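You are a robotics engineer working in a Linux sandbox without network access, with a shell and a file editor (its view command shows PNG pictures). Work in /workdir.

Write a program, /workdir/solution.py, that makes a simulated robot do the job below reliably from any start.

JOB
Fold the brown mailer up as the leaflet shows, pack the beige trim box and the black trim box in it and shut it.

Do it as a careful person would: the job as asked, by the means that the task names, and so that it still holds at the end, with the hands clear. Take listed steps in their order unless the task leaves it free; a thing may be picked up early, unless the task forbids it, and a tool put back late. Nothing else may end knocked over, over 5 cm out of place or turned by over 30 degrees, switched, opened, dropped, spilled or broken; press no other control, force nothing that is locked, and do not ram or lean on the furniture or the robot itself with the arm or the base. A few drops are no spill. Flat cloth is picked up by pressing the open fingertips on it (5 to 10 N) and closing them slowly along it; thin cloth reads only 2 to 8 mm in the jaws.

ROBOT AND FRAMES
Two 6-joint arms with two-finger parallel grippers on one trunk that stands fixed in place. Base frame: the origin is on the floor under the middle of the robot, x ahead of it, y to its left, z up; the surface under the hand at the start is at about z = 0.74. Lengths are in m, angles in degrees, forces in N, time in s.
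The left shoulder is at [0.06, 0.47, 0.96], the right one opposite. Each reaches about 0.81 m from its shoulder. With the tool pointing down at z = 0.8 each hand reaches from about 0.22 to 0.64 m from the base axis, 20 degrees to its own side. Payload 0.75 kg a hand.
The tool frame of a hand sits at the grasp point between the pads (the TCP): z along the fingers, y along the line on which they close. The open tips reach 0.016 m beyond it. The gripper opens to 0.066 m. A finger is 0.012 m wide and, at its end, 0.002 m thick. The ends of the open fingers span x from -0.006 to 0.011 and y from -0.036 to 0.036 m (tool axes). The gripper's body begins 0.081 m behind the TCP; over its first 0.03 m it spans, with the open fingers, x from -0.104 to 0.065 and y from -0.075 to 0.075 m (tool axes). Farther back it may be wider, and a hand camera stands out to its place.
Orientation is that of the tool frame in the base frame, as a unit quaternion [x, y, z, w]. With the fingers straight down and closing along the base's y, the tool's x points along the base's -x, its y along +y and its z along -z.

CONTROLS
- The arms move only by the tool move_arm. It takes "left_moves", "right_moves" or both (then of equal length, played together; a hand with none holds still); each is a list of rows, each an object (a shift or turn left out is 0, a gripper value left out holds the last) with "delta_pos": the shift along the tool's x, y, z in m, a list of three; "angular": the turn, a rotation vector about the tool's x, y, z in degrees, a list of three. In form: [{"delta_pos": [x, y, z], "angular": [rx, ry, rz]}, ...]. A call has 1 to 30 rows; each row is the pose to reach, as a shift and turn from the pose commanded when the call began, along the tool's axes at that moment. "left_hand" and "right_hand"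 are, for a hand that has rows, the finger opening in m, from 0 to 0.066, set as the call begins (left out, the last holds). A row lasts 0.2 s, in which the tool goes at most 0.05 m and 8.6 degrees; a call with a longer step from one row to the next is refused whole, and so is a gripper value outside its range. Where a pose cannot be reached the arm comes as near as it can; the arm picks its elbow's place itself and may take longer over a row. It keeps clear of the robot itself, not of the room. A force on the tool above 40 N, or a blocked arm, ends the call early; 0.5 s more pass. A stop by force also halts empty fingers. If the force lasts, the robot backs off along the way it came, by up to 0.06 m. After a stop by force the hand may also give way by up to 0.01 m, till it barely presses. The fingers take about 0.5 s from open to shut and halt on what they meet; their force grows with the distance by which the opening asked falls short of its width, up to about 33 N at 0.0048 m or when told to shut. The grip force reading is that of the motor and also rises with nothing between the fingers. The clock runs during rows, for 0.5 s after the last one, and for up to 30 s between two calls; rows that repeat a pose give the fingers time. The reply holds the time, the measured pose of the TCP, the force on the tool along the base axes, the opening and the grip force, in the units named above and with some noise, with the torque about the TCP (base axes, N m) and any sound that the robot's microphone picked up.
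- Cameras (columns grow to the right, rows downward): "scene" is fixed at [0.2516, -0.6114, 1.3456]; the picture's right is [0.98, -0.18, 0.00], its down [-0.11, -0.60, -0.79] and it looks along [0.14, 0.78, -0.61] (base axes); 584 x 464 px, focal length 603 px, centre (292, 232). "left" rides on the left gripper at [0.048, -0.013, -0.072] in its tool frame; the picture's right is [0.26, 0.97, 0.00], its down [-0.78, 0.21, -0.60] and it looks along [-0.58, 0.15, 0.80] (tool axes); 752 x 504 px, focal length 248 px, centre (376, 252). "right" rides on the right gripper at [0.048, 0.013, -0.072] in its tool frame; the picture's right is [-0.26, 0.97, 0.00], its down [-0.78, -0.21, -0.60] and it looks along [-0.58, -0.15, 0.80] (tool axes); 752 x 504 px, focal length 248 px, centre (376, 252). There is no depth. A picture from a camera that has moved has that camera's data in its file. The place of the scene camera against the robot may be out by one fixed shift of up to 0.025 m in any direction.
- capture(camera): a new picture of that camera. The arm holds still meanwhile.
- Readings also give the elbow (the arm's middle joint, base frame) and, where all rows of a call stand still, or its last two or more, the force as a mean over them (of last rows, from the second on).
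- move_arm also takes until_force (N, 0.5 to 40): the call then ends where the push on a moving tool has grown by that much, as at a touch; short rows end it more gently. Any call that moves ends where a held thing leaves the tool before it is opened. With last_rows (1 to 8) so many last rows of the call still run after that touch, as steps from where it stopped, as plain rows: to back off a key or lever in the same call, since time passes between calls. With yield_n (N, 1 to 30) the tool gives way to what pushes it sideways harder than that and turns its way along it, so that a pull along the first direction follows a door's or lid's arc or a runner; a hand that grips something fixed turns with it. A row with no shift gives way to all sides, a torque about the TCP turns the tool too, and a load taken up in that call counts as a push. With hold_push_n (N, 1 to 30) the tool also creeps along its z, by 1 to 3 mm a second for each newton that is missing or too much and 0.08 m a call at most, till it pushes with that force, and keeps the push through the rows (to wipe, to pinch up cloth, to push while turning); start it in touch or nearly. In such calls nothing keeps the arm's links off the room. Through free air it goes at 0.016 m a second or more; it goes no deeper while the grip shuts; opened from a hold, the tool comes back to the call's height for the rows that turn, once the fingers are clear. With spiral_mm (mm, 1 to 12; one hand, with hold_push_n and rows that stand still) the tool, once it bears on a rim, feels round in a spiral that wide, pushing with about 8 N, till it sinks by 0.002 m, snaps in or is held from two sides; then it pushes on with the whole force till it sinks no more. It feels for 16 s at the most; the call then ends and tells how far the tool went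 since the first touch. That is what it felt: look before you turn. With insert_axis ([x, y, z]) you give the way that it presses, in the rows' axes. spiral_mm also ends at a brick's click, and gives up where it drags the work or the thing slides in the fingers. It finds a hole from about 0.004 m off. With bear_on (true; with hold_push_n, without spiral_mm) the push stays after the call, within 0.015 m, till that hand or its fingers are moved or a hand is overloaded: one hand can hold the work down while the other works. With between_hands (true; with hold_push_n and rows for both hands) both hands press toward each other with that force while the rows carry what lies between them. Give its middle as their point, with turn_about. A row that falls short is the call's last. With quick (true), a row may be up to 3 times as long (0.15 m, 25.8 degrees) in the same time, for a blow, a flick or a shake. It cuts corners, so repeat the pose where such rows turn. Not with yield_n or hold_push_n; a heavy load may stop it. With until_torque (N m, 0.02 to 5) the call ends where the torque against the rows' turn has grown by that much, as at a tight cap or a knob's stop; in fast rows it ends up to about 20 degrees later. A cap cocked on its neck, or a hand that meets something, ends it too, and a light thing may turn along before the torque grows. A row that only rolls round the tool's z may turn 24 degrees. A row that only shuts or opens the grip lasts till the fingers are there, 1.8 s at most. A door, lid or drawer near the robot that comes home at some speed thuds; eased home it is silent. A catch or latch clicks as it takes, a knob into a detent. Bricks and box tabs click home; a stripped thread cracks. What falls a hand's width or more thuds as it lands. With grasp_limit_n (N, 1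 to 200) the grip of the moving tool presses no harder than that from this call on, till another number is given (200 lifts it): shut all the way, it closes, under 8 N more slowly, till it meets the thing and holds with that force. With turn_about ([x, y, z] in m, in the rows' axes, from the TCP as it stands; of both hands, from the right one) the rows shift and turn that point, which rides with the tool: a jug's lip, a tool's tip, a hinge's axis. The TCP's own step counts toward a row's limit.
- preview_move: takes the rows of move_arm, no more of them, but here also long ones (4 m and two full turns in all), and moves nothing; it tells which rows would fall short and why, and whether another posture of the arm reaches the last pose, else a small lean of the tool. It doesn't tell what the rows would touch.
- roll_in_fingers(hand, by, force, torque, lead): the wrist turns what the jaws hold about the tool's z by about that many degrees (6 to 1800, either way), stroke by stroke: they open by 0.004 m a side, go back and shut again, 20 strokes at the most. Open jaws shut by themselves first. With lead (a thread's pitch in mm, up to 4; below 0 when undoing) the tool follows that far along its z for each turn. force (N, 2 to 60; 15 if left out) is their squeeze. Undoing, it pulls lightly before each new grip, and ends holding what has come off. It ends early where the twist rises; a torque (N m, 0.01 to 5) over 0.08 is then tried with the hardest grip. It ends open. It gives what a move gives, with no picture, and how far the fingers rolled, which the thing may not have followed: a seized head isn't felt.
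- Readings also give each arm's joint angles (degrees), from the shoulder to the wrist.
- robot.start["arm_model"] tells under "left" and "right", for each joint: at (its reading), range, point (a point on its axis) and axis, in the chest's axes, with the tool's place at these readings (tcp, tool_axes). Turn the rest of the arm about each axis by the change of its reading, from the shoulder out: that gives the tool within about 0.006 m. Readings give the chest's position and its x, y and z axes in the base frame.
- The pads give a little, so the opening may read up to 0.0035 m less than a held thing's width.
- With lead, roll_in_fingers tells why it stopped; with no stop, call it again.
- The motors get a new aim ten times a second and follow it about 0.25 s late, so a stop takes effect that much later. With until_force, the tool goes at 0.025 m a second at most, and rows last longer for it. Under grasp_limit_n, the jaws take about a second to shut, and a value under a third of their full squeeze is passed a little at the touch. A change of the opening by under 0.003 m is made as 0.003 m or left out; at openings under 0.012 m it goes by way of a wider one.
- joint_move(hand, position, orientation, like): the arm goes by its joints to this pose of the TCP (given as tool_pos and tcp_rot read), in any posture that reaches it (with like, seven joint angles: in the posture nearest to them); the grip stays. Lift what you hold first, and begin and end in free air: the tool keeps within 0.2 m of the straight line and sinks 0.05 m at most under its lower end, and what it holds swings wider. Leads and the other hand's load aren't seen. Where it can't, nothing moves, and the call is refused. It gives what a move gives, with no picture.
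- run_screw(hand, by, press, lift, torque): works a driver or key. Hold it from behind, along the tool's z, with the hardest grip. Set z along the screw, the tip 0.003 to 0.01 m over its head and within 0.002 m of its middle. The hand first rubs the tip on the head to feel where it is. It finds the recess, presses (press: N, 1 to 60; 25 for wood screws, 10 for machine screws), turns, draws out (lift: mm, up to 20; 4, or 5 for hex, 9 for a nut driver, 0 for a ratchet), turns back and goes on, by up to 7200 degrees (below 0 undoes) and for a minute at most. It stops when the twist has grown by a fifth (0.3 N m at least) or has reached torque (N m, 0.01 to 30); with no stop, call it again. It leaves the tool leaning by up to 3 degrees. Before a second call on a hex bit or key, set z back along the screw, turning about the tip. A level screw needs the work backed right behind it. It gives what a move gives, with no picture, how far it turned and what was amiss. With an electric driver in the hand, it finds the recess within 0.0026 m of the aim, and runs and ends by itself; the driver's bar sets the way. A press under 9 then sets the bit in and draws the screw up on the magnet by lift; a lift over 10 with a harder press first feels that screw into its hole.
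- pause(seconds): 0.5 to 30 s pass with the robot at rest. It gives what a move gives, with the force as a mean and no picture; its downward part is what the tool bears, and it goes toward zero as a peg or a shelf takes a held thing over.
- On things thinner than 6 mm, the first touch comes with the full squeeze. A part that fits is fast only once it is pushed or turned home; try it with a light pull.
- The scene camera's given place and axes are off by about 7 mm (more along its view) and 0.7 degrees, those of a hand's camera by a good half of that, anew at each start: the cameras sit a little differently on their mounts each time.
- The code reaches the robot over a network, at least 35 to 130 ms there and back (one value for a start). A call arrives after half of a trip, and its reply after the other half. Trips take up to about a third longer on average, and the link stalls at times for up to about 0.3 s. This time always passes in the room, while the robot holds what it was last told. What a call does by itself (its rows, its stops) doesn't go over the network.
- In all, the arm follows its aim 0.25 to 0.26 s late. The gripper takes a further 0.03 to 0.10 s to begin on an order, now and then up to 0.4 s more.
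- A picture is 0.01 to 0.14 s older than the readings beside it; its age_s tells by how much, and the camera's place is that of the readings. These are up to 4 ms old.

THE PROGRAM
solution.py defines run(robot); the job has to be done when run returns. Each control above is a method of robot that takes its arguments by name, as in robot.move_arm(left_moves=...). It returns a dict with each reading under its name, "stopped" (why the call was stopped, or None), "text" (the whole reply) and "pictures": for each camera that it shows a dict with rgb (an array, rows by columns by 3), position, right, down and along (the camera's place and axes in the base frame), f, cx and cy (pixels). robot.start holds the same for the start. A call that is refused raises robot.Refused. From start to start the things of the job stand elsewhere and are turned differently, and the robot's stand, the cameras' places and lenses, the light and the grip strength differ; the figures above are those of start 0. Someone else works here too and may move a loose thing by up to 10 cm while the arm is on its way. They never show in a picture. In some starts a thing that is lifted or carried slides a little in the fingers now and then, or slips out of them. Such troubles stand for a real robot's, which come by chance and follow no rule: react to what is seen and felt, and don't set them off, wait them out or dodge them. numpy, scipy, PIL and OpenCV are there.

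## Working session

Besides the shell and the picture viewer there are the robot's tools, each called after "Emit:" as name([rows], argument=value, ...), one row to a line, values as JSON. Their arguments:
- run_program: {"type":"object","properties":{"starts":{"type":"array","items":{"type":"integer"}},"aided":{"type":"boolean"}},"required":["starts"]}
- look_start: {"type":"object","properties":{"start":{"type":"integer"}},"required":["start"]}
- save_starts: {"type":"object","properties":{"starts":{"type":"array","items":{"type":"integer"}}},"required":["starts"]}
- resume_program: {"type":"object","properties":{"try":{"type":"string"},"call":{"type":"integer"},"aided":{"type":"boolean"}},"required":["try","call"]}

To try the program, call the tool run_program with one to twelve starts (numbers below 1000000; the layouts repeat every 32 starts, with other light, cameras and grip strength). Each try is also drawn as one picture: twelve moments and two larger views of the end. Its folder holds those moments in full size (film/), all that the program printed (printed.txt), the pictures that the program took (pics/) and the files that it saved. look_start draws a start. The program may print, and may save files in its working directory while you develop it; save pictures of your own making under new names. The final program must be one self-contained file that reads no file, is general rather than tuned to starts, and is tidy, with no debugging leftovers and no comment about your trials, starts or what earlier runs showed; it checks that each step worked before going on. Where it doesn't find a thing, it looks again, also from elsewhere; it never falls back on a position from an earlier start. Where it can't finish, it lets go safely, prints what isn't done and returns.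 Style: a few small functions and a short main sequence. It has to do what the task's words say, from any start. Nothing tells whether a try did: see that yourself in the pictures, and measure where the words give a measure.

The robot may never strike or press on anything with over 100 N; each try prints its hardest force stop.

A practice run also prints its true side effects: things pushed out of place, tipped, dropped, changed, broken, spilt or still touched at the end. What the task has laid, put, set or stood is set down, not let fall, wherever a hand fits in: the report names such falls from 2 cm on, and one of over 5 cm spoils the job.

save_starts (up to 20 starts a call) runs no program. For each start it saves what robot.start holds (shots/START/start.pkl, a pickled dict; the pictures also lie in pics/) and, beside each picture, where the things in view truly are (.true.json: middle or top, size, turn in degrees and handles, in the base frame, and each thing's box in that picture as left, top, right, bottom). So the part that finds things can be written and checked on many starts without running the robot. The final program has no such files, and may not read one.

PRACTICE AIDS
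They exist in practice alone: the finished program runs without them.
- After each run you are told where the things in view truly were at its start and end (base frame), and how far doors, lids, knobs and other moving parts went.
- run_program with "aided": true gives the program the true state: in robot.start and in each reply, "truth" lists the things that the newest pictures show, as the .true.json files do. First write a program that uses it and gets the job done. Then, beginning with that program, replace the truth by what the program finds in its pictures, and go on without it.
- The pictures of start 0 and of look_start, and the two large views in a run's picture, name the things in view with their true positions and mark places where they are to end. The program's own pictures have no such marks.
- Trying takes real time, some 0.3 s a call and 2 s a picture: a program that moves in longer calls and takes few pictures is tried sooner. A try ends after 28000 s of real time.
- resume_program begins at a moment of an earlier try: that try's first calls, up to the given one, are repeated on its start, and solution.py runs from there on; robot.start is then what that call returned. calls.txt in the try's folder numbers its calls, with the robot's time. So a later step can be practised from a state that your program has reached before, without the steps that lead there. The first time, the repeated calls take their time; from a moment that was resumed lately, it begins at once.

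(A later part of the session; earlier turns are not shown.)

```bash
cd /workdir; cat src/dbg.py; cat dry.py
```

```text
# ---- development harness
DRY=False
import pickle, sys, time
from scipy.ndimage import distance_transform_edt
np.set_printoptions(suppress=True,precision=2,linewidth=200)
_f=open('out.txt','w')
def log(*a): print(*a,file=_f,flush=True)
def fmt(v,n=0): return '('+' '.join(f'{x:.{n}f}'.replace('-0','0') if abs(x)<.5*10**-n else f'{x:.{n}f}' for x in v)+')'
NAMES={'front wall':'front','back wall':'back','lid':'lid','tuck flap':'tuck'}
for _s in HANDS:
    for _k,_v in {'front ear':'front ear','back ear':'back ear','outer wall':'outer','wall top':'top','inner wall':'inner','lid wing':'wing'}.items(): NAMES[f'{_s} {_k}']=f'{_s} {_v}'
def short(n): return n if ' ' not in n else ''.join(w[0] for w in n.split()[1:-1])+n.split()[-1]+n[0].upper()
def _prism(secs,step=6):
    out=[]
    for (z0,*a),(z1,*b) in zip(secs,secs[1:]):
        for t in np.linspace(0,1,int(abs(z1-z0)/step)+2):
            x0,x1,y0,y1=np.array(a)*(1-t)+np.array(b)*t; X,Y=np.meshgrid(np.linspace(x0,x1,int(abs(x1-x0)/step)+2),np.linspace(y0,y1,int(abs(y1-y0)/step)+2)); m=np.ones(X.shape,bool)
            if 0<t<1: m[1:-1,1:-1]=0
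            out.append(np.c_[X[m],Y[m],X[m]*0+z0+(z1-z0)*t])
    return np.vstack(out)
_FING=_prism([(16,-3.5,8.5,0,2),(-40,-21,25,5,24),(-60,-26,28,6,27),(-81,-18,20,6,26)])
_PARTS={'rail':_prism([(-81,-28,28,-76,76),(-105,-28,28,-76,76)]),'body':_prism([(-105,-38,22,-25,25),(-165,-38,25,-32,32),(-225,-25,25,-35,35)],9),'d405':_prism([(-98,-104,-80,-25,25),(-122,-112,-40,-25,25),(-142,-85,-40,-25,25)])}
_CAM=_prism([(-72,50,62,-10,10),(-84,25,67,-12,12),(-95,25,58,-12,12)])
_SDF={}
for _n,_p in PANELS.items():
    _m=np.zeros((700,700),'u1'); cv2.fillPoly(_m,[np.round(np.array(_p.outline)+350).astype('i4')],1); _SDF[_n]=distance_transform_edt(1-_m).astype('f4')
def handpts(h,tool,g):
    d=dict(_PARTS,cam=_CAM+[0,13*SIDE[h],0],fing=np.vstack([(_FING+[0,g/2,0])*[1,k,1] for k in (1,-1)])); return {k:place(tool,v) for k,v in d.items()}
def gap(pts,F):
    best=(99,'')
    for n,w in F.items():
        q=(pts-w[:3,3])@w[:3,:3]; q=q[abs(q[:,2]-1.3)<22]
        if len(q):
            i=np.clip(np.round(q[:,:2]+350).astype(int),0,699); best=min(best,(np.hypot(_SDF[n][i[:,1],i[:,0]],np.maximum(abs(q[:,2]-1.3)-1.3,0)).min(),n))
    return best
def near(h,tools,g,state,fingers,other=None,edge=None,margin=0):
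    F=panel_frames([state.get(k,0) for k in STATE]); o={}
    for tool in tools:
        d=handpts(h,tool,g); a=np.vstack(list(d.values()))
        for k,v in d.items():
            if k=='fing' and not fingers: continue
            t,n=min(gap(v,F),(v[:,2].min()-740,'table')); o[f'{k}/{short(n)}']=min(t,o.get(f'{k}/{short(n)}',99))
        o['trunk']=min(o.get('trunk',99),np.linalg.norm(np.maximum(a[:,[0,2]]-[170,840],0),axis=1).min()-8)
        if edge: o['rack']=min(o.get('rack',99),np.hypot(np.maximum(385-a[:,0],0),np.maximum(a[:,1]-edge+18,0)).min()-8)
        if other is not None: o['hand']=min(o.get('hand',99),other.query(a[::4],distance_upper_bound=40)[0].min()-10)
    return ' '.join(f'{k}:{v:.0f}' for k,v in o.items() if v<(margin or (7 if fingers else 3)))
class Spy:
    def __init__(s,robot):
        s._r=robot; s.start=robot.start; s.Refused=robot.Refused; s.n=0; s.job=None; s.true={}; s.shown={}; s.boxes=[]; s.tilt=0; s.pics=[]; s.states={}; s.seen=set(); s.rows={h:[] for h in HANDS}; s.gauge=np.zeros(3); s.bad=0
        s.upd(robot.start)
        if 'SAVED' in globals(): s.start=dict(s.start,pictures={h:dict(right=[1,0,0],down=[0,1,0],along=[0,0,1],position=[0,0,0]) for h in HANDS})
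    def upd(s,r):
        if 'truth' in r: s.seen=set()
        for t in r.get('truth',[]):
            if t['name']=='brown mailer': s.true.update(x=t['centre'][0]*1000,y=t['centre'][1]*1000,yaw=t['yaw']); s.tilt=t['tilt']; s.seen|={'x','y','yaw'}
            if t['name']=='trim box': s.boxes=[b for b in r['truth'] if b['name']=='trim box']
            if 'now' in t and t['name'][13:] in NAMES: s.true[NAMES[t['name'][13:]]]=t['now']; s.seen.add(NAMES[t['name'][13:]])
    def changes(s):
        now=dict(s.true,tilt=s.tilt); o={k:v for k,v in now.items() if abs(v-s.shown.get(k,0))>1.4}; s.shown.update(o)
        return ' '.join(f'{short(k)}={v:.0f}' for k,v in o.items())
    def who(s):
        f=sys._getframe(2); o=[]
        while f:
            if f.f_code.co_name not in ('call','send','play','move','picture','pause','<module>','<lambda>','run','main') and f.f_code.co_filename==sys._getframe().f_code.co_filename: o.append(f.f_code.co_name)
            f=f.f_back
        return '<'.join(o[:2])
    def extra(s,r): return [l for l in r['text'].split('\n') if l and not any(l.startswith(p) for p in ('t:','left_','right_','chest','left joints','right joints','stops so'))]
    def state(s):
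        if not s.true: return s.job.mailer
        return {**s.job.mailer,**s.true,**{k:s.true[k]+d for k,d in zip(STATE,s.gauge)}}
    def move_arm(s,**k):
        from scipy.spatial import cKDTree
        r=s._r.move_arm(**k); s.n+=1; s.upd(r); b=s.job; who=s.who()
        for a in b.arms.values(): a.reading=r
        for h in HANDS:
            if h+'_moves' not in k: continue
            a=b.arms[h]; y=getattr(a,'y',0); tip=b.tip(h,y); g=a.opening(); n=len(k[h+'_moves']); rows,s.rows[h]=s.rows[h][:n],s.rows[h][n:]
            e=tip-place(np.linalg.inv(b.where)@(rows[-1][0] if rows else a.aim()),fingertip(y)); free=who.startswith('travel'); o=b.arms[OTHER[h]]
            c=near(h,[t for t,_ in rows[::2]]+[a.tool()] if free else [a.tool()],g,s.state(),free,cKDTree(np.vstack(list(handpts(o.hand,o.tool(),o.opening()).values()))[::3]),getattr(b,'edge',None))
            Q=np.array([q for _,q in rows]+[a.joints]); lim=Q[:,4].min()<10 or Q[:,4].max()>122 or abs(Q[:,[3,5]]).max()>170 or Q[:,1].min()<-100
            ch=s.changes(); ex=s.extra(r); dull=not(c or lim or ch or ex) and who.split('<')[0] in ('travel','reach','lift','jaws','press') and (np.linalg.norm(e)<6 or 'press' in who)
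            log(f'{"." if dull else "#"}{s.n}',who,h[0],fmt(tip),'e'+fmt(e),*([] if free else ['F'+fmt(b.where[:3,:3].T@r[h+'_wrist_force'])]),*(['g%.1f'%g] if 1<g<65.5 else []),*(['q'+fmt(Q[:,3:].min(0))+fmt(Q[:,3:].max(0))] if lim else []),*ex,ch,*(['|',c] if c else []))
        return r
    def pause(s,**k):
        r=s._r.pause(**k); s.n+=1; s.upd(r); o=s.extra(r)+[s.changes()]
        if any(o): log(f'#{s.n} pause',*o,*['g%.1f'%(r[h+'_opening']*1000) for h in HANDS if .004<r[h+'_opening']<.06])
        return r
    def joint_move(s,**k):
        r=s._r.joint_move(**k); s.n+=1; s.upd(r); s.rows={h:[] for h in HANDS}; return r
    def capture(s,camera):
        r=s._r.capture(camera=camera); s.n+=1; s.upd(r); p=r['pictures'][camera]; a=s.job.arms.get(camera)
        s.pics.append(dict(n=s.n,who=s.who(),h=camera,jpg=cv2.imencode('.png',p['rgb'])[1],pic={k:v for k,v in p.items() if k!='rgb'},true=dict(s.true),seen=set(s.seen),tilt=s.tilt,boxes=s.boxes,belief=dict(s.job.mailer),gauge=s.gauge,
            **(dict(q=a.read_joints(),camera=a.tool()@a.mount,mount=a.mount,opening=a.opening()) if a else {})))
        return r
    def looked(s,m):
        st=m.state(); t=s.state(); log(f'#{s.n} look share {m.share:.2f} n {m.count}',fmt([st[k] for k in STATE[:3]]),'err',fmt([st[k]-t[k] for k in STATE[:3]],1),*[f'{short(k)}:{st[k]:.0f}/{t[k]:.0f}' for k in CREASES if abs(st[k]-t[k])>4],s.changes())
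    def fitted(s,fit,S):
        if s.true: s.gauge=fit.x[:3]-[s.true[k] for k in STATE[:3]]
        log('calibration',[sum(x.hand==h for x in S) for h in HANDS],'p90 %.1f'%np.percentile(abs(fit.fun),90),'gauge',fmt(s.gauge,1),fmt(fit.x[3:12],1),fmt(fit.x[15:24],1))
    def keep(s,tag=''):
        j=s.job; d={k:v for k,v in j.__dict__.items() if k!='robot'}; d['arms']={h:dict(a.__dict__,reading=None) for h,a in j.arms.items()}
        s.states[s.n]=pickle.dumps((d,s.true,s.n,s.gauge)); log(f'== {s.n} {tag}',' '.join(f'{short(k)}={v:.0f}' for k,v in s.true.items() if abs(v)>2.5))
    def load(s,j):
        s.job=j
        if 'SAVED' in globals():
            d,t,s.n,s.gauge=pickle.loads(SAVED); s.true={**t,**s.true}; s.shown=dict(s.true); arms=d.pop('arms'); j.__dict__.update(d)
            for h in HANDS: j.arms[h].__dict__.update(arms[h]); j.arms[h].reading=s.start
    def save(s):
        pickle.dump(s.states,open('states.pkl','wb')); pickle.dump(s.pics,open('pics.pkl','wb'))
_command=Arm.command
def _cmd(self,goal):
    self.y=goal.y; r=_command(self,goal); SPY.rows[self.hand].append((self.aim(),self.joints)); return r
Arm.command=_cmd
def run(robot):
    global SPY
    SPY=Spy(robot); job=Job(SPY); SPY.load(job)
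    try: main(job)
    except Missed as e: log('MISSED',e)
    finally: SPY.keep('end'); SPY.save()
def do(job,f,*a,look=True):
    f(job,*a)
    if look: job.look()
    SPY.keep(f.__name__+str(a or ''))
def assume(job,**k):
    if DRY: job.mailer.update({n.replace('_',' '):v for n,v in k.items()})
def stepwise():
    Robot.move=lambda s,hand,*goals,**o:[s.play({hand:[g]},**o) for g in goals] if sys._getframe(1).f_code.co_name not in ('travel','reach') else s.play({hand:goals},**o)
def show(*names):
    log('   ',' '.join(f'{short(n)}={SPY.true[n]:.1f}' for n in names),*['g%.1f'%a.opening() for a in SPY.job.arms.values()])
# dry.py: runs solution.py's main against a robot that follows perfectly; prints tight clearances
import sys,os
os.chdir('/tmp'); src=open('/workdir/solution.py').read(); exec(src); DRY=True
from scipy.spatial import cKDTree
def log(*a): print(*a)
class Fake:
    class Refused(Exception): pass
    def __init__(s): s.g={h:66. for h in HANDS}; s.q={'left':np.array([-40,0,100,0,50,0.]),'right':np.array([-40,0,100,0,50,0.])}; s.start=s.reading(); s.start['pictures']={h:dict(right=[1,0,0],down=[0,1,0],along=[0,0,1],position=[0,0,0]) for h in HANDS}; s.true={}; s.n=0
    def reading(s):
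        r=dict(text='',stopped=None)
        for h in HANDS:
            q=s.job.arms[h].joints if hasattr(s,'job') else s.q[h]; t=chain(h,q)[0]
            r.update({h+'_tool_pos':t[:3,3]/1000,h+'_tcp_rot':Rotation.from_matrix(t[:3,:3]).as_quat(),h+'_joint angles':np.insert(q,2,0),h+'_opening':s.g[h]/1000,h+'_wrist_force':np.zeros(3)})
        return r
    who=Spy.who
    def move_arm(s,**k):
        b=s.job; s.n+=1
        for h in HANDS:
            if h+'_moves' not in k: continue
            s.g[h]=max(k.get(h+'_hand',s.g[h]/1000)*1000,2.6*(k.get('grasp_limit_n',200)<200)); n=len(k[h+'_moves']); rows,s.rows[h]=s.rows[h][:n],s.rows[h][n:]; o=b.arms[OTHER[h]]; who=s.who()
            if not rows: continue
            c=near(h,[t for t,_ in rows],s.g[h],b.mailer,who.startswith('travel'),cKDTree(np.vstack(list(handpts(o.hand,o.aim(),s.g[o.hand]).values()))[::3]),getattr(b,'edge',None),MARGIN)
            Q=np.array([q for _,q in rows]); lim=Q[:,4].min()<14 or Q[:,4].max()>120 or abs(Q[:,[3,5]]).max()>168 or Q[:,1].min()<-100 or Q[:,2].min()<22
            if c or lim: print(s.n,who,h[0],fmt(place(np.linalg.inv(b.where)@rows[-1][0],fingertip())),*(['q'+fmt(Q.min(0))+fmt(Q.max(0))] if lim else []),'|',c)
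        return s.reading()
    def pause(s,**k): return s.reading()
    def joint_move(s,**k): return s.reading()
    def capture(s,*a,**k): pass
    def keep(s,*a): print('==',*a)
MARGIN=10
SPY=Fake(); SPY.rows={h:[] for h in HANDS}; job=Job(SPY); SPY.job=job
if 'SAVED' in globals():
    d,t,n,_=pickle.loads(SAVED); arms=d.pop('arms'); job.__dict__.update(d); SPY.true=t; job.believe({**job.mailer,**t})
    for h in HANDS: job.arms[h].joints=arms[h]['joints']+arms[h]['zero']
for a in job.arms.values(): a.reading=SPY.reading()
for a in sys.argv[1:]: exec(a)
job.believe(job.mailer)
Job.look=lambda s,**k:None; Job.picture=lambda s,h:None; Arm.learn=lambda s:None
main(job)
```

```bash
cd /workdir; cat dev/seq.py; cat src/b_sight.py
```

```text
def orient(a,az,t,roll):
    c,s=cs(az); return lean(a,az,t,(s,-c,0))@rz(np.radians(roll))
def jaws(a,s,t,p=0): return vr(a.D(p,0,0))@lean(a,90-90*s,t,(-1,0,0))
def on(a,ang,n,u,v,w):
    R,t=frames({**a.A,**ang})[n]; return a.P(*(R@[u,v,w]+t))
def hold(a,h,u,v,R,N=22,hand=0,hi=100):
    a.point(h,TIP); via(a,h,(a.P(u,v,hi),R),hand=hand,free=False); press(a,h,u,v,N,hi=25)
def park(a,h):
    s=-1 if h=='left' else 1; a.point(h,TIP)
    a.go(h,a.tip(h)+[0,0,3],quiet=True); p=a.tip(h); p[2]=max(p[2],830); a.go(h,p,quiet=True)
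    via(a,h,(a.P(s*190,-20,130),lean(a,90-90*s,8,(-1,0,0))),free=False,tag='park')
def pinches(a):
    P=a.P
    for h,u,v,n,k in (('right',217.5,0,'innerR',(22,13,36)),('left',-217.5,0,'innerL',(22,13,40)),('left',-133.5,-80,'fearL',(16,8,38)),('left',-133.5,82,'bearL',(16,8,38))):
        s=np.sign(u); a.point(h,TIP); via(a,h,(P(u-s*28,v,60),jaws(a,s,0)),free=False)
        pinch_up(a,h,(u,v),(s,0),-s,*k,astep=8,dwell=1); log('set',n,a.A[n])
        if h=='right': park(a,h)
def thrust(a,e,az):
    P,D=a.P,a.D
    a.point('left',[2.5,33,16]); via(a,'left',(P(-170,e*92,45),lean(a,az,60,(-1,0,0))),hand=66,free=False)
    hold(a,'right',*((10,-10,lean(a,-30,27,(0,-1,0))) if e>0 else (45,20,lean(a,0,27,(-1,0,0)))),25,hi=60)
    a.to('left',P(-142,e*92,10)); a.go('left',P(-110,e*95,5),step=8,quiet=True)
    a.path({'left':[(P(u,e*96,w),a.aim['left'][1],D(f,0,0)) for u,w,f in ((-95,3,0),(-87,3,2),(-80,4,4),(-74,7,4))]},step=3,tag='in')
def back1(a):
    P,D=a.P,a.D; thrust(a,1,180)
    def at(th,u,r,az=0,t=60,N=0,push=0): c,s=cs(th); return P(u,54.1+r*c+1.5*s,r*s+1.3-1.3*c),lean(a,180-az,t,(0,s,-c)),D(push,-s*N,c*N)
    a.path({'left':[at(th,-75,40,12*np.sin(np.radians(th))**3,N=3,push=2*(th<50)) for th in (20,30,45,60,75,90,98)]},step=4,tag='sweep')
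    a.pause(1); a.path({'left':[at(t,-78,38,11) for t in (80,60,48)]+[at(45,-165,42,11)]},tag='back'); park(a,'right')
def front(a):
    P,D=a.P,a.D; thrust(a,-1,172)
    def at(th,u,t,az,N=0,push=0,r=44): c,s=cs(th); d=1.3+6*s; return P(u,-54.1-r*c-d*s,1.3+r*s-d*c),lean(a,az,t,(-1,0,0)),D(push,s*N,c*N)
    a.path({'left':[at(*k,N=3,push=2*(k[0]<50)) for k in ((20,-74,60,172),(30,-73,60,174),(45,-72,58,178),(60,-72,55,180),(75,-72,52,180),(88,-72,50,180))]},step=4,tag='sweep')
    a.path({'left':[at(60,-72,50,180),at(30,-68,50,180),at(30,-20,50,180)]},tag='shift')
    for th in (60,90,105,120,135,148): a.path({'left':[at(th,-20,50,180,N=4)]},step=6,tag=str(th))
    a.pause(2)
    a.path({'left':[at(th,-20,50,180) for th in (130,110,90,65)]+[(P(-60,-85,90),lean(a,180,45,(-1,0,0)))]},tag='back')
    park(a,'right')
def tower(a,keys,wait):
    P=a.P; a.point('left',TIP)
    def at(th,u,r,d,t): c,s=cs(th); return P(u,54.1+r*c+d*s,r*s-d*c),orient(a,180,t,-90)
    th=a.A['back']
    via(a,'left',(P(-190,0,130),orient(a,180,50,-90)),at(th,-165,190,45,70),hand=0,free=False)
    a.path({'left':[at(th,-45,190,45,70)]+[at(*k) for k in keys]},tag='tower',step=15); a.pause(wait)
    a.path({'left':[at(*k) for k in keys[-2:0:-1]+((68,-45,190,20,65),(68,-170,190,20,65))]},tag='back')
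def back2(a):
    hold(a,'right',146,0,lean(a,0,30,(0,1,0)),hi=60)
    tower(a,((65,-45,190,16,68),(90,-45,190,10,60),(115,-35,180,5,48),(135,-25,160,3,40),(145,-22,150,2,38)),2)
    park(a,'left'); park(a,'right')
def ears(a,s,top=140):
    P,D=a.P,a.D; h,o=H[s>0],H[s<0]; az=90-90*s
    hold(a,o,-s*45,-12,lean(a,180-az,30,(0,s,0)),20); a.point(h,TIP)
    for e,n in ((1,'bear'),(-1,'fear')):
        n+='LR'[s>0]
        def at(ph,d,r=36,b=22,N=0):
            R=orient(a,az-s*8*(ph>120),50,s*90) if e>0 else orient(a,az,50,s*60)
            return on(a,{n:ph},n,s*(85+r),e*(54.1+b),-d),R,a.Rm()@frames({**a.A,n:ph})[n][0][:,2]*N
        via(a,h,(P(s*180,e*60,90),at(0,0)[1]),at(0,22,70,40)[:2],hand=0,free=False)
        a.path({h:[at(0,22,b=30)]+[at(k,4.5,N=2) for k in range(15,top+1,15)]},tag=n,step=8); a.pause(1)
        a.path({h:[at(k,5) for k in (110,90,60)]+[(P(s*165,e*30,75),at(0,0)[1])]},tag='out')
    park(a,h)
    if s<0: park(a,o)
def inside(a,o,N=20):
    s=1 if o=='right' else -1
    hold(a,o,s*28,0,orient(a,90-130*s,23,180),N,hi=110)
def ear_press(a,o,N=14,t=70):
    P,D=a.P,a.D; s=1 if o=='right' else -1; a.point(o,TIP); R=lean(a,90-90*s,t,(0,-s,0))
    a.go(o,a.tip(o)+[0,0,3],quiet=True); a.go(o,a.tip(o)+[0,0,100],quiet=True)
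    via(a,o,(P(s*135,-15,120),orient(a,90-90*s,45,s*90)),(P(s*100,-5,105),R),hand=66,free=False)
    a.to(o,P(s*50,0,84)); a.go(o,P(s*50,0,67),step=4,F=[0,0,-N],tag='on')
    for g in (52,38,24): a.go(o,a.ctip(o),F=[0,0,-N],hand=g,grasp_limit_n=12,tag='draw')
def fat(a,s,v,al,r,t,N=0,M=0): c,sn=cs(al); return a.P(s*(88+r*c+2*sn),v,r*sn),jaws(a,s,t),a.D(-s*(N*c+M*sn),0,M*c)
def flap(a,s,v=-8):
    P,D=a.P,a.D; h,o=H[s>0],H[s<0]
    a.point(h,TIP); via(a,h,(P(s*234,v,60),jaws(a,s,32)),hand=0,free=False,grasp_limit_n=200)
    a.to(h,P(s*232,v,5)); a.go(h,P(s*215,v,4),step=6,F=D(-s*1,0,0),tag='in')
    a.path({h:[fat(a,s,v,*k) for k in ((12,122,32,1.5),(25,117,36,1.5),(40,104,44),(55,80,52),(70,60,55,0,2),(87,52,55,0,2))]},step=8,tag='raise'); a.pause(1)
    a.path({h:[fat(a,s,v,65,54,55),fat(a,s,v,40,58,58)]},tag='ease')
def flap2(a,s,v=-5,grip=15):
    P,D=a.P,a.D; h,o=H[s>0],H[s<0]
    def roll(keys):
        for u,w,t,p,g,F in keys:
            a.point(h,[2.5,-s*g/2,16]); a.go(h,P(s*u,v,w),jaws(a,s,t,p),hand=g,F=D(0,0,-F),tag=f'roll {u} {w}')
            if a.tip(h)[2]-a.ctip(h)[2]>18: a.save(); raise SystemExit
    a.path({h:[fat(a,s,v,*k) for k in ((60,58,55),(80,56,55,0,1))]},step=8,tag='raise')
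    roll(((104,54,55,0,22,0),(101,50,52,0,44,1),(95,47,32,4,44,4),(91,44,15,16,44,5),(91,38,3,24,44,5),(91,28,0,25,44,4),(91,27,0,25,32,3),(91,27,0,25,22,2)))
    a.point(h,TIP); a.go(h,P(s*85,v,27),hand=0,grasp_limit_n=grip,tag='pinch'); a.pause(1); a.cap(h)
    a.go(h,a.ctip(h),hand=0,grasp_limit_n=33,tag='pinch'); a.pause(1)
def rock(a,o,e,N,gs,u=60,v=-2):
    P,D=a.P,a.D; s=1 if o=='right' else -1; Re=vr(D(-e*7,0,0))@lean(a,90-90*s,70,(0,-s,0)); w=64+6*abs(e)
    a.go(o,P(s*u,v,w+12),Re,hand=66,quiet=True); a.go(o,P(s*u,v,w+2),F=[0,0,-N],step=4,tag=f'on {e}')
    for g in gs: a.go(o,P(s*u,v,w),F=D(0,-e*2,-N),hand=g,tag=f'draw {e}')
def rolls(a,s,keys,v=-5):
    P,D=a.P,a.D; h=H[s>0]
    for u,w,t,p,g,F,I in keys:
        a.point(h,[2.5,-s*g/2,16]); a.go(h,P(s*u,v,w),jaws(a,s,t,p),hand=g,F=D(-s*I,0,-F),tag=f'roll {u} {w} {t} {g} {F}',step=6)
        if a.tip(h)[2]-a.ctip(h)[2]>18: a.save(); raise SystemExit
def stand(a):
    P,D=a.P,a.D; h='left'; a.point(h,TIP)
    def at(th,u,r,d,t): c,s=cs(th); return P(u,54.1+r*c+d*s,r*s-d*c),orient(a,180,t,-90)
    via(a,h,(P(-190,0,130),orient(a,180,50,-90)),at(55,-165,190,45,68),hand=0,free=False,grasp_limit_n=200)
    a.path({h:[at(55,-45,190,45,68),at(65,-45,190,16,68),at(92,-45,190,10,60)]},tag='tower',step=15)
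    a.path({h:[at(70,-45,190,20,65),at(70,-170,190,20,65)]},tag='back')
    R=orient(a,210,45,-90)
    via(a,h,(P(-190,0,130),orient(a,180,50,-90)),(P(-50,-105,80),R),free=False)
    a.path({h:[(P(-45,-95,45),R),(P(-45,-59,45),R,D(0,2,0))]},step=8,tag='front')
    a.path({h:[(P(-45,-85,50),R),(P(-100,-100,100),R)]},tag='off')
def flap_up(a,s,v=-5):
    P,D=a.P,a.D; h=H[s>0]
    a.point(h,TIP); via(a,h,(P(s*234,v,60),jaws(a,s,32)),hand=0,free=False,grasp_limit_n=200)
    a.to(h,P(s*232,v,5)); a.go(h,P(s*215,v,4),step=6,F=D(-s*1,0,0),tag='in')
    a.path({h:[fat(a,s,v,*k) for k in ((12,122,32,1.5),(25,117,36,1.5),(40,104,44),(55,80,52),(70,60,55,0,2),(80,56,58,0,2))]},step=8,tag='raise')
def flap_in(a,s,v=-5):
    P,D=a.P,a.D; h=H[s>0]
    rolls(a,s,((100,54,62,0,26,0,1),(97,52,64,0,52,0,1),(90,50,64,0,52,0,2),(90,36,64,0,52,1,3),(90,25,65,0,52,2,3),(90,36,67,0,40,3,3),(89,43,69,0,30,6,3),(89,41,70,0,30,16,4),(89,39,70,0,30,28,7),
      (89,45,57,2,22,24,3),(89,50,43,5,15,22,2),(89,51,28,12,15,20,1),(89,48,14,20,15,18,0),(89,44,3,25,12,16,0)),v)
    a.point(h,TIP); a.go(h,P(s*85,v,42),jaws(a,s,0,25),hand=0,grasp_limit_n=10,F=[0,0,-14],tag='pinch')
    a.go(h,P(s*85,v,22),F=[0,0,-14],tag='wipe',step=2); a.pause(.5)
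    a.go(h,P(s*83,v,24),hand=15,tag='open'); a.go(h,P(s*83,v,52),tag='rise')
    a.go(h,P(s*85,v,52),hand=0,grasp_limit_n=12,F=[0,0,-12],tag='pinch'); a.pause(1)
    a.go(h,P(s*85,v,55),hand=30,tag='open'); a.go(h,P(s*85,v,100),tag='rise')
def flap_lift(a,s,v=-5,top=85):
    P,D=a.P,a.D; h=H[s>0]
    a.point(h,[2.5,-s*15,16]); via(a,h,(P(s*234,v,60),jaws(a,s,35)),hand=30,free=False,grasp_limit_n=200)
    a.to(h,P(s*232,v,5)); a.path({h:[(P(s*213,v,4),jaws(a,s,35)),(P(s*197,v,24),jaws(a,s,38))]},step=6,tag='in')
    a.point(h,TIP)
    def at(al,ps,r=42): return P(s*(88.2+70*cs(al)[0]+r*cs(ps)[0]),v,1.3+70*cs(al)[1]+r*cs(ps)[1]),jaws(a,s,90-ps)
    a.go(h,*at(0,50),hand=0,grasp_limit_n=15,tag='grip'); a.pause(.5)
    a.path({h:[at(*k) for k in ((15,52),(30,56),(45,64),(60,74),(72,82))]},step=8,tag='lift'); a.pause(1)
    a.path({h:[at(*k) for k in ((60,74),(45,64))]},step=10,tag='ease')
    a.go(h,*at(42,62,75),hand=20,tag='off')
    via(a,h,(P(s*215,v,110),jaws(a,s,45)),free=False)
    a.path({h:[fat(a,s,v,*k) for k in ((22,95,50),(35,62,52),(55,58,55),(80,56,58,0,2))]},hands={h:0},step=10,tag='raise')
def unhold(a,o,s):
    a.point(o,TIP); a.go(o,a.tip(o)+[0,0,2],hand=24,quiet=True); a.go(o,a.tip(o)+[0,0,35],quiet=True)
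def clamp(a,s,v=-22,t=20,N=20):
    P=a.P; o=H[s>0]; a.point(o,TIP); R=jaws(a,s,t,18)
    via(a,o,(P(s*100,v,110),R),hand=30,free=False); a.to(o,P(s*85,v,72)); a.go(o,P(s*85,v,59),quiet=True)
    a.go(o,P(s*85,v,59),hand=0,grasp_limit_n=12,quiet=True); a.go(o,P(s*85,v,58),F=[0,0,-N],tag='clamp')
def wing(a,s,g=12,start=True):
    P,D=a.P,a.D; h=H[s>0]; n='wing'+'LR'[s>0]; R=orient(a,90-90*s,55,0)
    def at(ps,d=3,N=0):
        k=min(ps/90,1); return on(a,{n:ps,'lid':0},n,s*(77+44-6*k),117.1+44+18*k,-d),R,a.Rm()@frames({**a.A,n:ps})[n][0][:,2]*N
    a.point(h,[2.5,s*34,16])
    if start: via(a,h,(P(s*200,10,170),R),(P(s*175,75,160),R),at(0,d=22)[:2],hand=66,free=False,grasp_limit_n=200)
    a.to(h,at(0,d=16)[0])
    a.path({h:[at(k,N=2) for k in range(0,61,15)]},step=5,tag='sweep')
    a.path({h:[at(k,N=2) for k in range(75,136,15)]},step=8,tag='sweep')
    a.point(h,TIP); a.go(h,on(a,{},'lid',s*42,177,g/2),hand=g,tag='pinch'); a.pause(1)
    a.go(h,on(a,{},'lid',s*46,177,24),hand=60,tag='open'); a.go(h,on(a,{},'lid',s*120,215,30),tag='out',step=10); a.pause(2)
    via(a,h,(P(s*190,-10,170),lean(a,90-90*s,15,(-1,0,0))),free=False)
def flipped(a,p): return vr(a.D(p,0,0))@lean(a,0,0,(1,0,0))
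def inside2(a,o,u,v=-3,N=20):
    P=a.P; s=1 if o=='right' else -1; a.point(o,TIP); R=flipped(a,15)
    via(a,o,(P(s*170,-60,150),lean(a,90-90*s,10,(0,-s,0))),(P(s*150,-50,130),R),(P(u,v-22,100),R),hand=0,free=False,grasp_limit_n=200)
    a.to(o,P(u,v,14)); a.go(o,P(u,v,2),step=3,quiet=True); a.go(o,P(u,v,5),F=[0,0,-N],tag='press')
def outside(a,o):
    P=a.P; s=1 if o=='right' else -1; a.point(o,TIP); p=a.loc(a.tip(o))
    a.go(o,a.tip(o)+[0,0,3],quiet=True); a.go(o,P(p[0],p[1]-22,100),quiet=True); a.go(o,P(s*150,-50,130),quiet=True)
    via(a,o,(P(s*170,-60,150),lean(a,90-90*s,10,(0,-s,0))),(P(s*190,-20,140),lean(a,90-90*s,10,(-1,0,0))),free=False)
def slide(a,x,y,yaw=-90,s=1):
    P=a.P; h=H[s>0]; a.point(h,TIP); R=jaws(a,s,2,25)
    via(a,h,(P(s*150,-50,130),R),(P(s*85,-40,85),R),hand=24,free=False); a.to(h,P(s*85,-34,75)); a.go(h,P(s*85,-24,40),quiet=True)
    a.go(h,P(s*85,-24,40),hand=0,grasp_limit_n=15,tag='grip'); Q=vr([0,0,yaw-a.T['brown mailer']['yaw']])
    a.go(h,np.array([x,y,740])+Q@(P(s*85,-24,40)-a.c()),Q@R,tag='slide',step=15)
    a.go(h,a.ctip(h),hand=24,tag='open'); a.go(h,a.ctip(h)+[0,0,45]+a.D(0,-20,0),tag='up'); a.go(h,P(s*150,-50,130),quiet=True)
def pack(a,b,u):
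    P=a.P; h='right'; a.point(h,TIP); c=np.r_[np.array(b['centre'][:2])*1000,745]
    def grasp(yaw): return vr([0,0,yaw-90-a.T['brown mailer']['yaw']])@flipped(a,13)
    Rs=[grasp(b['yaw']+k) for k in (0,180)]
    R=min(Rs,key=lambda R:abs(ik(h,c-R@TIP,R)[5]+60))
    via(a,h,(c+[0,0,90],R),hand=66,free=False,grasp_limit_n=200); a.to(h,c+[0,0,30]); a.go(h,c,step=8,tag='down')
    a.go(h,c,hand=0,grasp_limit_n=8,tag='grip'); a.go(h,c+[0,0,110],tag='lift')
    R=flipped(a,13); via(a,h,(P(160,-40,125),R),(P(u,-22,100),R),tag='carry'); a.to(h,P(u,-6,60)); a.to(h,P(u,5,25)); a.go(h,P(u,6,7),step=4,tag='set')
    a.go(h,a.ctip(h),hand=47,tag='open'); a.path({h:[(P(u,2,40),R),(P(u,-22,100),R),(P(160,-40,125),R)]},tag='out')
def mast(a,o,N=8):
    P=a.P; s=1 if o=='right' else -1; a.point(o,TIP); R=orient(a,90-90*s,25,0); p=on(a,{},'tuck',s*28,262,1.3)
    via(a,o,(P(s*190,-20,220),lean(a,90-90*s,15,(-1,0,0))),(p+a.D(s*40,0,55),R),hand=50,free=False,grasp_limit_n=200); a.to(o,p+a.D(s*12,0,30)); a.go(o,p,quiet=True)
    a.go(o,p,hand=0,grasp_limit_n=20,tag='mast'); a.go(o,P(s*28,58,207),F=[0,0,-N],tag='mast')
def unmast(a,o):
    P=a.P; s=1 if o=='right' else -1
    a.go(o,P(s*28,54,209),quiet=True); a.go(o,a.ctip(o),hand=50,tag='unmast'); a.go(o,P(s*70,54,265),quiet=True)
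    via(a,o,(P(s*190,-20,220),lean(a,90-90*s,15,(-1,0,0))),free=False)
def lidpt(a,lam,om,u,r=35,d=3):
    (c,s),(c2,s2)=cs(lam),cs(om); return a.P(u,54.1-104.6*s-r*s2+d*c2,64.3+104.6*c+r*c2+d*s2)
def shut(a,s=1,u=20):
    P,D=a.P,a.D; o,h=H[s>0],H[s<0]; a.point(h,TIP); a.point(o,TIP)
    R=jaws(a,s,47); via(a,o,(P(s*115,-5,105),R),hand=0,free=False,grasp_limit_n=200); a.to(o,P(s*83,-5,76)); a.go(o,P(s*83,-5,68),step=3,quiet=True); a.go(o,P(s*83,-5,69),F=[0,0,-11],tag='hold')
    def at(lam,om,p,r=38,d=4,N=0): c,sn=cs(om); return lidpt(a,lam,om,s*u,r,d),jaws(a,-s,15-p*.9 if p else 15-lam/6,p),D(0,-c*N,-sn*N)
    via(a,h,(P(-s*100,40,270),jaws(a,-s,15,0)),(P(s*u,78,245),jaws(a,-s,15,0)),hand=0,free=False); a.to(h,at(0,0,0,d=24)[0])
    for k in (((0,0,0,38,12),(15,15,0,38,8),(30,30,0)),((45,45,0),(60,60,0)),((75,75,0),(88,90,14)),((87,110,16,38,4,3),(87,120,18,38,4,3)),((86,135,20,38,4,3),),((84,150,22,36,5,3),(80,158,22,35,6,3)),((70,161,22,35,6,3),),((60,161,22,35,6,3),),((48,158,22,35,6,2),(50,165,22,35,6,2)),((58,171,22,35,6,2),),((66,175,22,35,6,2),)):
        a.path({h:[at(*x) for x in k]},step=8,tag=str(k[-1][:2]))
    a.cap(h); R=jaws(a,-s,0,0)
    a.go(h,a.ctip(h)+D(0,-15,10),tag='off'); a.path({h:[(P(0,-65,135),jaws(a,-s,0,10)),(P(0,-30,130),R)]},tag='over')
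    a.path({h:[(P(0,-32,95),R),(P(0,-40,70),R)]},step=5,tag='down'); a.go(h,P(0,-40,67),F=[0,0,-6],tag='press'); a.pause(1)
    lift(a,h); lift(a,o); a.pause(5); a.cap(h); a.cap(o); a.cap('scene'); log(a.ang(True))
def side(a,s,lam,om,u=58,r=22,t=92):
    (c,sn),(c2,s2)=cs(lam),cs(om); d=np.array([0,-s2,c2]); tip=np.array([s*u,54.1-104.6*sn,64.3+104.6*c])+r*d
    ct,st=cs(t); z=-(np.array([s*st,0,0])+ct*d); x=d-z*(d@z); x/=np.linalg.norm(x)
    return a.P(*tip),a.Rm()@np.c_[x,np.cross(z,x),z]
def edge(a,s):
    P=a.P; h=H[s>0]; a.point(h,TIP); lam=a.A['back']+a.A['lid']-90; om=lam+a.A.get('tuck',0)
    via(a,h,(P(s*190,0,170),orient(a,90-90*s,40,180)),side(a,s,lam,om,160),hand=40,free=False,grasp_limit_n=200); a.to(h,side(a,s,lam,om,90)[0]); a.to(h,side(a,s,lam,om)[0])
    a.go(h,a.ctip(h),hand=0,grasp_limit_n=25,tag='edge')
def shut2(a):
    P,D=a.P,a.D; s=-1; o,h='right','left'; a.point(o,TIP)
    R=jaws(a,1,47); via(a,o,(P(115,-5,105),R),hand=0,free=False,grasp_limit_n=200); a.to(o,P(83,-5,76)); a.go(o,P(83,-5,68),step=3,quiet=True); a.go(o,P(83,-5,69),F=[0,0,-11],tag='hold')
    edge(a,s)
    for k in ((6,30),(10,70),(20,110),(35,145),(48,165),(56,172),(62,174),(67,175)): a.go(h,*side(a,s,*k),tag=str(k),step=8)
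    a.cap(h)
    a.go(h,a.ctip(h)+D(0,-3,0),hand=8,tag='open'); a.go(h,a.ctip(h)+D(-40,0,0),tag='out',step=10); a.pause(2); a.cap(h); a.go(h,a.ctip(h)+D(-60,0,40),tag='out')
    R=jaws(a,-1,20,0)
    via(a,h,(P(-150,-20,170),orient(a,180,50,0)),(P(-20,-30,140),R),hand=0,free=False)
    a.path({h:[(P(-20,-32,95),R),(P(-20,-38,70),R)]},step=5,tag='down'); a.go(h,P(-20,-38,67),F=[0,0,-6],tag='press'); a.pause(1)
    lift(a,h,60); lift(a,o); a.pause(5); a.cap(h); a.cap(o); a.cap('scene'); log(a.ang(True))
def top_hold(a,o,N=12,u=85,v=-5):
    P=a.P; s=1 if o=='right' else -1; a.point(o,TIP)
    R=jaws(a,s,47); via(a,o,(P(s*115,v,105),R),hand=0,free=False,grasp_limit_n=200); a.to(o,P(s*u,v,76)); a.go(o,P(s*u,v,68),step=3,quiet=True); a.go(o,P(s*u,v,69),F=[0,0,-N],tag='hold')
def tuck(a,keys=((0,20),(-4,40),(-8,58),(-12,75),(-16,93))):
    P,D=a.P,a.D; h='left'; a.point(h,TIP)
    def at(lam,om,r=30,u=-15): return lidpt(a,lam,om,u,r,0),vr(D(om,0,0))@orient(a,180,16,0)
    lam=a.A['back']+a.A['lid']-90; om=lam+a.A.get('tuck',0)
    via(a,h,(P(-190,-20,220),lean(a,180,15,(-1,0,0))),at(lam,om,85,-40),hand=50,free=False,grasp_limit_n=200); a.to(h,at(lam,om,65,-25)[0]); a.go(h,*at(lam,om),quiet=True)
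    a.go(h,a.ctip(h),hand=0,grasp_limit_n=25,tag='grip')
    for k in keys: a.go(h,*at(*k),tag=str(k),step=8)
    a.pause(1); a.go(h,*at(-3,48),tag='back'); a.go(h,a.ctip(h),hand=30,tag='open'); a.go(h,*at(-3,48,80),tag='out'); a.pause(1)
def cradle(a,u=10,g=44):
    P,D=a.P,a.D; h='left'
    def at(lam,om,p,r=40,d=1.3): return lidpt(a,lam,om,u,r,d),vr(D(p,0,0))@orient(a,180,15,0)
    sg=-np.sign((a.Rm().T@at(0,0,0)[1])[1,1]); a.point(h,[2.5,sg*g/2,16])
    lam=a.A['back']+a.A['lid']-90; om=lam+a.A['tuck']
    via(a,h,(lidpt(a,lam,om,u,75,30),at(0,0,0)[1]),hand=g,free=False,grasp_limit_n=200); a.to(h,*at(lam,om,0,48,d=14))
    for k in ((0,52,0,48),(4,68,0,48),(5,85,0,48),(5,102,0,47),(8,118,3,45))+tuple((l,l+t,p,(g*cs(l-p)[0]-1.8)/cs(t)[1]) for l,t,p in ((20,110,5),(32,110,10),(45,110,16),(55,111,20),(61,110,22),(67,107,22),(72,104,22))):
        a.go(h,*at(*k),tag=str(k),step=6)
    a.cap(h)
    p=a.ctip(h)-a.aim[h][1][:,1]*sg*g; a.point(h,[2.5,-sg*33,16]); a.go(h,p,vr(D(10,0,0))@orient(a,180,15,0),hand=66,tag='let go')
    def lid(lam,p): c,s=cs(lam); return P(u,54.1-75*s+1.3*c,64.3+75*c+1.3*s),vr(D(p,0,0))@orient(a,180,15,0)
    for k in ((75,5),(83,0),(90,-3)): a.go(h,*lid(*k),tag=str(k),step=4)
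    a.go(h,*lid(90,-3),F=[0,0,-5],tag='press'); a.pause(1); lift(a,h,60); lift(a,'right'); a.pause(5); a.cap(h); a.cap('right'); a.cap('scene'); log(a.ang(True))


# ---------------------------------------------------------------- seeing

CREASES = list(PANELS)[1:]
STATE = ["x", "y", "yaw"] + CREASES


def carriers(name):
    """The creases that move a panel."""
    return [] if name == "base" else [name] + carriers(PANELS[name].parent)


MOVED_BY = np.vstack([[[c in carriers(name) for c in CREASES]] * len(RIMS[name][0]) for name in PANELS])


def camera_of(picture):
    axes = np.column_stack([picture["right"], picture["down"], picture["along"]])
    return frame(np.array(picture["position"]) * 1000, Rotation.from_matrix(axes).as_matrix())


class View:
    """A picture sorted into card, clear ground and pixels that tell nothing."""

    def __init__(self, picture, camera):
        self.camera, self.focal = camera, picture["f"]
        self.middle = np.array([picture["cx"], picture["cy"]]) - 0.5
        red, green, blue = cv2.split(cv2.GaussianBlur(picture["rgb"].astype(np.float32), (0, 0), 0.7) + 4)
        self.warmth, self.light, tint = red - green, green, np.log(red / green)
        self.card = (tint > 0.07) & (blue < 0.85 * green) & (green > 25)
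        self.table = (tint < -0.04) & (blue < 0.97 * green) & (green > 30)
        self.clear = self.table | (~self.card & (green > 125))
        self.vote = cv2.resize(self.card.astype(np.float32) - self.clear, None, fx=0.5, fy=0.5,
                               interpolation=cv2.INTER_AREA)

    def project(self, points, camera):
        local = (points - camera[:3, 3]) @ camera[:3, :3]
        return local[..., :2] * self.focal / np.maximum(local[..., 2:], 15) + self.middle

    def cover(self, faces, camera, scale=1.0):
        """The mask of the pixels that these flat faces cover."""
        mask = np.zeros((int(self.card.shape[0] * scale), int(self.card.shape[1] * scale)), np.uint8)
        corners = (((self.project(np.vstack(faces), camera) + 0.5) * scale - 0.5) * 8).astype(np.int32)
        for polygon in np.split(corners, np.cumsum([len(face) for face in faces[:-1]])):
            cv2.fillPoly(mask, [polygon], 1, shift=3)
        return mask

    def overlap(self, faces, camera, vote):
        mask = self.cover(faces, camera, 0.5)
        return cv2.mean(vote, mask)[0] * cv2.countNonZero(mask)


def sample(image, pixels, order=1):
    return map_coordinates(image, [pixels[..., 1], pixels[..., 0]], order=order, mode="constant")


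def panel_frames(state):
    base = on_table(*state[:3])
    return {name: base @ where for name, where in folded(dict(zip(CREASES, state[3:]))).items()}


class Match:
    """Fits the mailer's place and creases, and each camera's small error, to some views.

    The unknowns are the entries of STATE followed by a twist for each camera.
    """

    def __init__(self, views, guess, spread, slack):
        self.views = views
        self.guess = np.concatenate([[guess[name] for name in STATE], np.zeros(6 * len(views))])
        self.spread = np.concatenate([[spread.get(name, 0.01) for name in STATE], np.tile(slack, len(views))])
        self.best = self.guess.copy()
        self.share, self.count, self.weight = 0.0, 0, None

    def camera(self, i, values):
        return self.views[i].camera @ nudge(values[len(STATE) + 6 * i:][:6])

    def state(self):
        return dict(zip(STATE, self.best))

    def cost(self, values):
        faces = [place(where, FACES[name].mean(0)) for name, where in panel_frames(values).items()]
        overlap = sum(view.overlap(faces, self.camera(i, values), view.vote) for i, view in enumerate(self.views))
        return 8 * np.sum(((values - self.guess) / self.spread) ** 2) - overlap

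    def scan(self):
        """Tries each unsure unknown over its range, in ever finer steps."""
        for scale in (0.4, 0.2, 0.1):
            for i in np.flatnonzero(self.spread > 1.6):
                tries = self.best + np.outer(np.arange(-6, 7) * scale, np.eye(len(self.best))[i] * self.spread[i])
                self.best = min(tries, key=self.cost)
        return self

    def search(self):
        """Searches all the unsure unknowns together."""
        free = np.flatnonzero(self.spread > 1.6)

        def full(some):
            values = self.guess.copy()
            values[free] += some * self.spread[free]
            return values

        found = differential_evolution(lambda some: self.cost(full(some)), [(-2.5, 2.5)] * len(free),
                                       maxiter=35, popsize=12, tol=0.002, polish=False, seed=0)
        self.best = full(found.x)
        return self

    def outline(self, i, frames):
        """The points of the outline in view i: place, pixel, outward normal and the creases that move them."""
        view, camera = self.views[i], self.camera(i, self.best)
        points = np.vstack([place(frames[name], RIMS[name][0]) for name in PANELS])
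        ways = np.vstack([RIMS[name][1] @ frames[name][:3, :3].T for name in PANELS])
        ups = np.vstack([np.tile(frames[name][:3, 2], (len(RIMS[name][0]), 1)) for name in PANELS])
        pixels = view.project(points, camera)
        along = unit(view.project(points + ways, camera) - pixels)
        normals = np.column_stack([along[:, 1], -along[:, 0]])

        def outwards(directions):
            return np.sign(np.sum((view.project(points + directions, camera) - pixels) * normals, axis=1))[:, None]

        normals = normals * outwards(np.cross(ways, ups))
        points = points + ups * outwards(ups) * CARD / 2
        pixels = view.project(points, camera)
        mask = view.cover([face for name in PANELS for face in place(frames[name], FACES[name])], camera)
        free = np.all([sample(1 - mask, pixels + d * normals, 0) for d in (2, 4)], axis=0)
        free &= (points - camera[:3, 3]) @ camera[:3, 2] > 40
        return points[free], pixels[free], normals[free], MOVED_BY[free]

    def edges(self, view, pixels, normals, reach):
        """How far along each normal the card ends, whether it was found and whether it could be told."""
        steps = np.arange(-reach - 3, reach + 3.1, 0.5)
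        lines = pixels[:, None] + steps[:, None] * normals[:, None]
        warmth = sample(view.warmth, lines)
        card, clear = sample(view.card, lines, 0), sample(view.clear, lines, 0)
        fall = warmth[:, 4:-8] - warmth[:, 8:-4]
        score = fall * card[:, :-12] * clear[:, 12:] * np.exp(-0.5 * (steps[6:-6] / reach) ** 2)
        rows, k = np.arange(len(pixels)), np.clip(score.argmax(axis=1), 1, score.shape[1] - 2)
        before, peak, after = fall[rows, k - 1], fall[rows, k], fall[rows, k + 1]
        fine = np.clip(0.5 * (before - after) / np.minimum(before - 2 * peak + after, -1e-6), -1, 1)
        known = card | clear
        return steps[6:-6][k] + fine / 2, score.max(axis=1) > 4, known[:, 0] & known[:, -1]

    def slopes(self, i, frames, points, normals, moved):
        """By how many pixels each outline point moves outwards for a unit of each unknown."""
        camera = self.camera(i, self.best)
        local = (points - camera[:3, 3]) @ camera[:3, :3]
        pull = np.column_stack([normals, -np.sum(normals * local[:, :2], axis=1) / local[:, 2]])
        pull = (pull * self.views[i].focal / local[:, 2:]) @ camera[:3, :3].T

        def moment(origin):
            return np.radians(np.cross(points - origin, pull))

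        result = np.zeros((len(points), len(self.best)))
        result[:, :2], result[:, 2] = pull[:, :2], moment(frames["base"][:3, 3])[:, 2]
        for j, name in enumerate(CREASES):
            (u, v), crease = PANELS[name].outward, PANELS[name].crease
            axis = frames[name][:3, :3] @ (v, -u, 0)
            result[:, 3 + j] = moved[:, j] * (moment(place(frames[name], (u * crease, v * crease, CARD / 2))) @ axis)
        first = len(STATE) + 6 * i
        result[:, first:first + 6] = -np.hstack([pull @ camera[:3, :3], moment(camera[:3, 3]) @ camera[:3, :3]])
        return result

    def refine(self, reaches=(20, 12, 12, 7, 7, 4, 4, 3, 3)):
        """Draws the outline onto the card's edges; share is then the part of it that lies on one."""
        for reach in reaches:
            frames, weight = panel_frames(self.best), np.diag(self.spread ** -2.0)
            drift, hits, told = weight @ (self.guess - self.best), 0, 0
            for i, view in enumerate(self.views):
                points, pixels, normals, moved = self.outline(i, frames)
                if not len(points):
                    continue
                gaps, found, known = self.edges(view, pixels, normals, reach)
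                slopes, scale = self.slopes(i, frames, points, normals, moved), max(0.6, reach / 4)
                trust = found / (4 * (scale ** 2 + gaps ** 2))
                weight, drift = weight + slopes.T @ (slopes * trust[:, None]), drift + slopes.T @ (trust * gaps)
                hits, told = hits + np.sum(found & (abs(gaps) < 2)), told + np.sum(found | known)
            self.best = self.best + np.linalg.solve(weight, drift)
            self.share, self.count, self.weight = hits / max(told, 1), hits, weight
        return self
```

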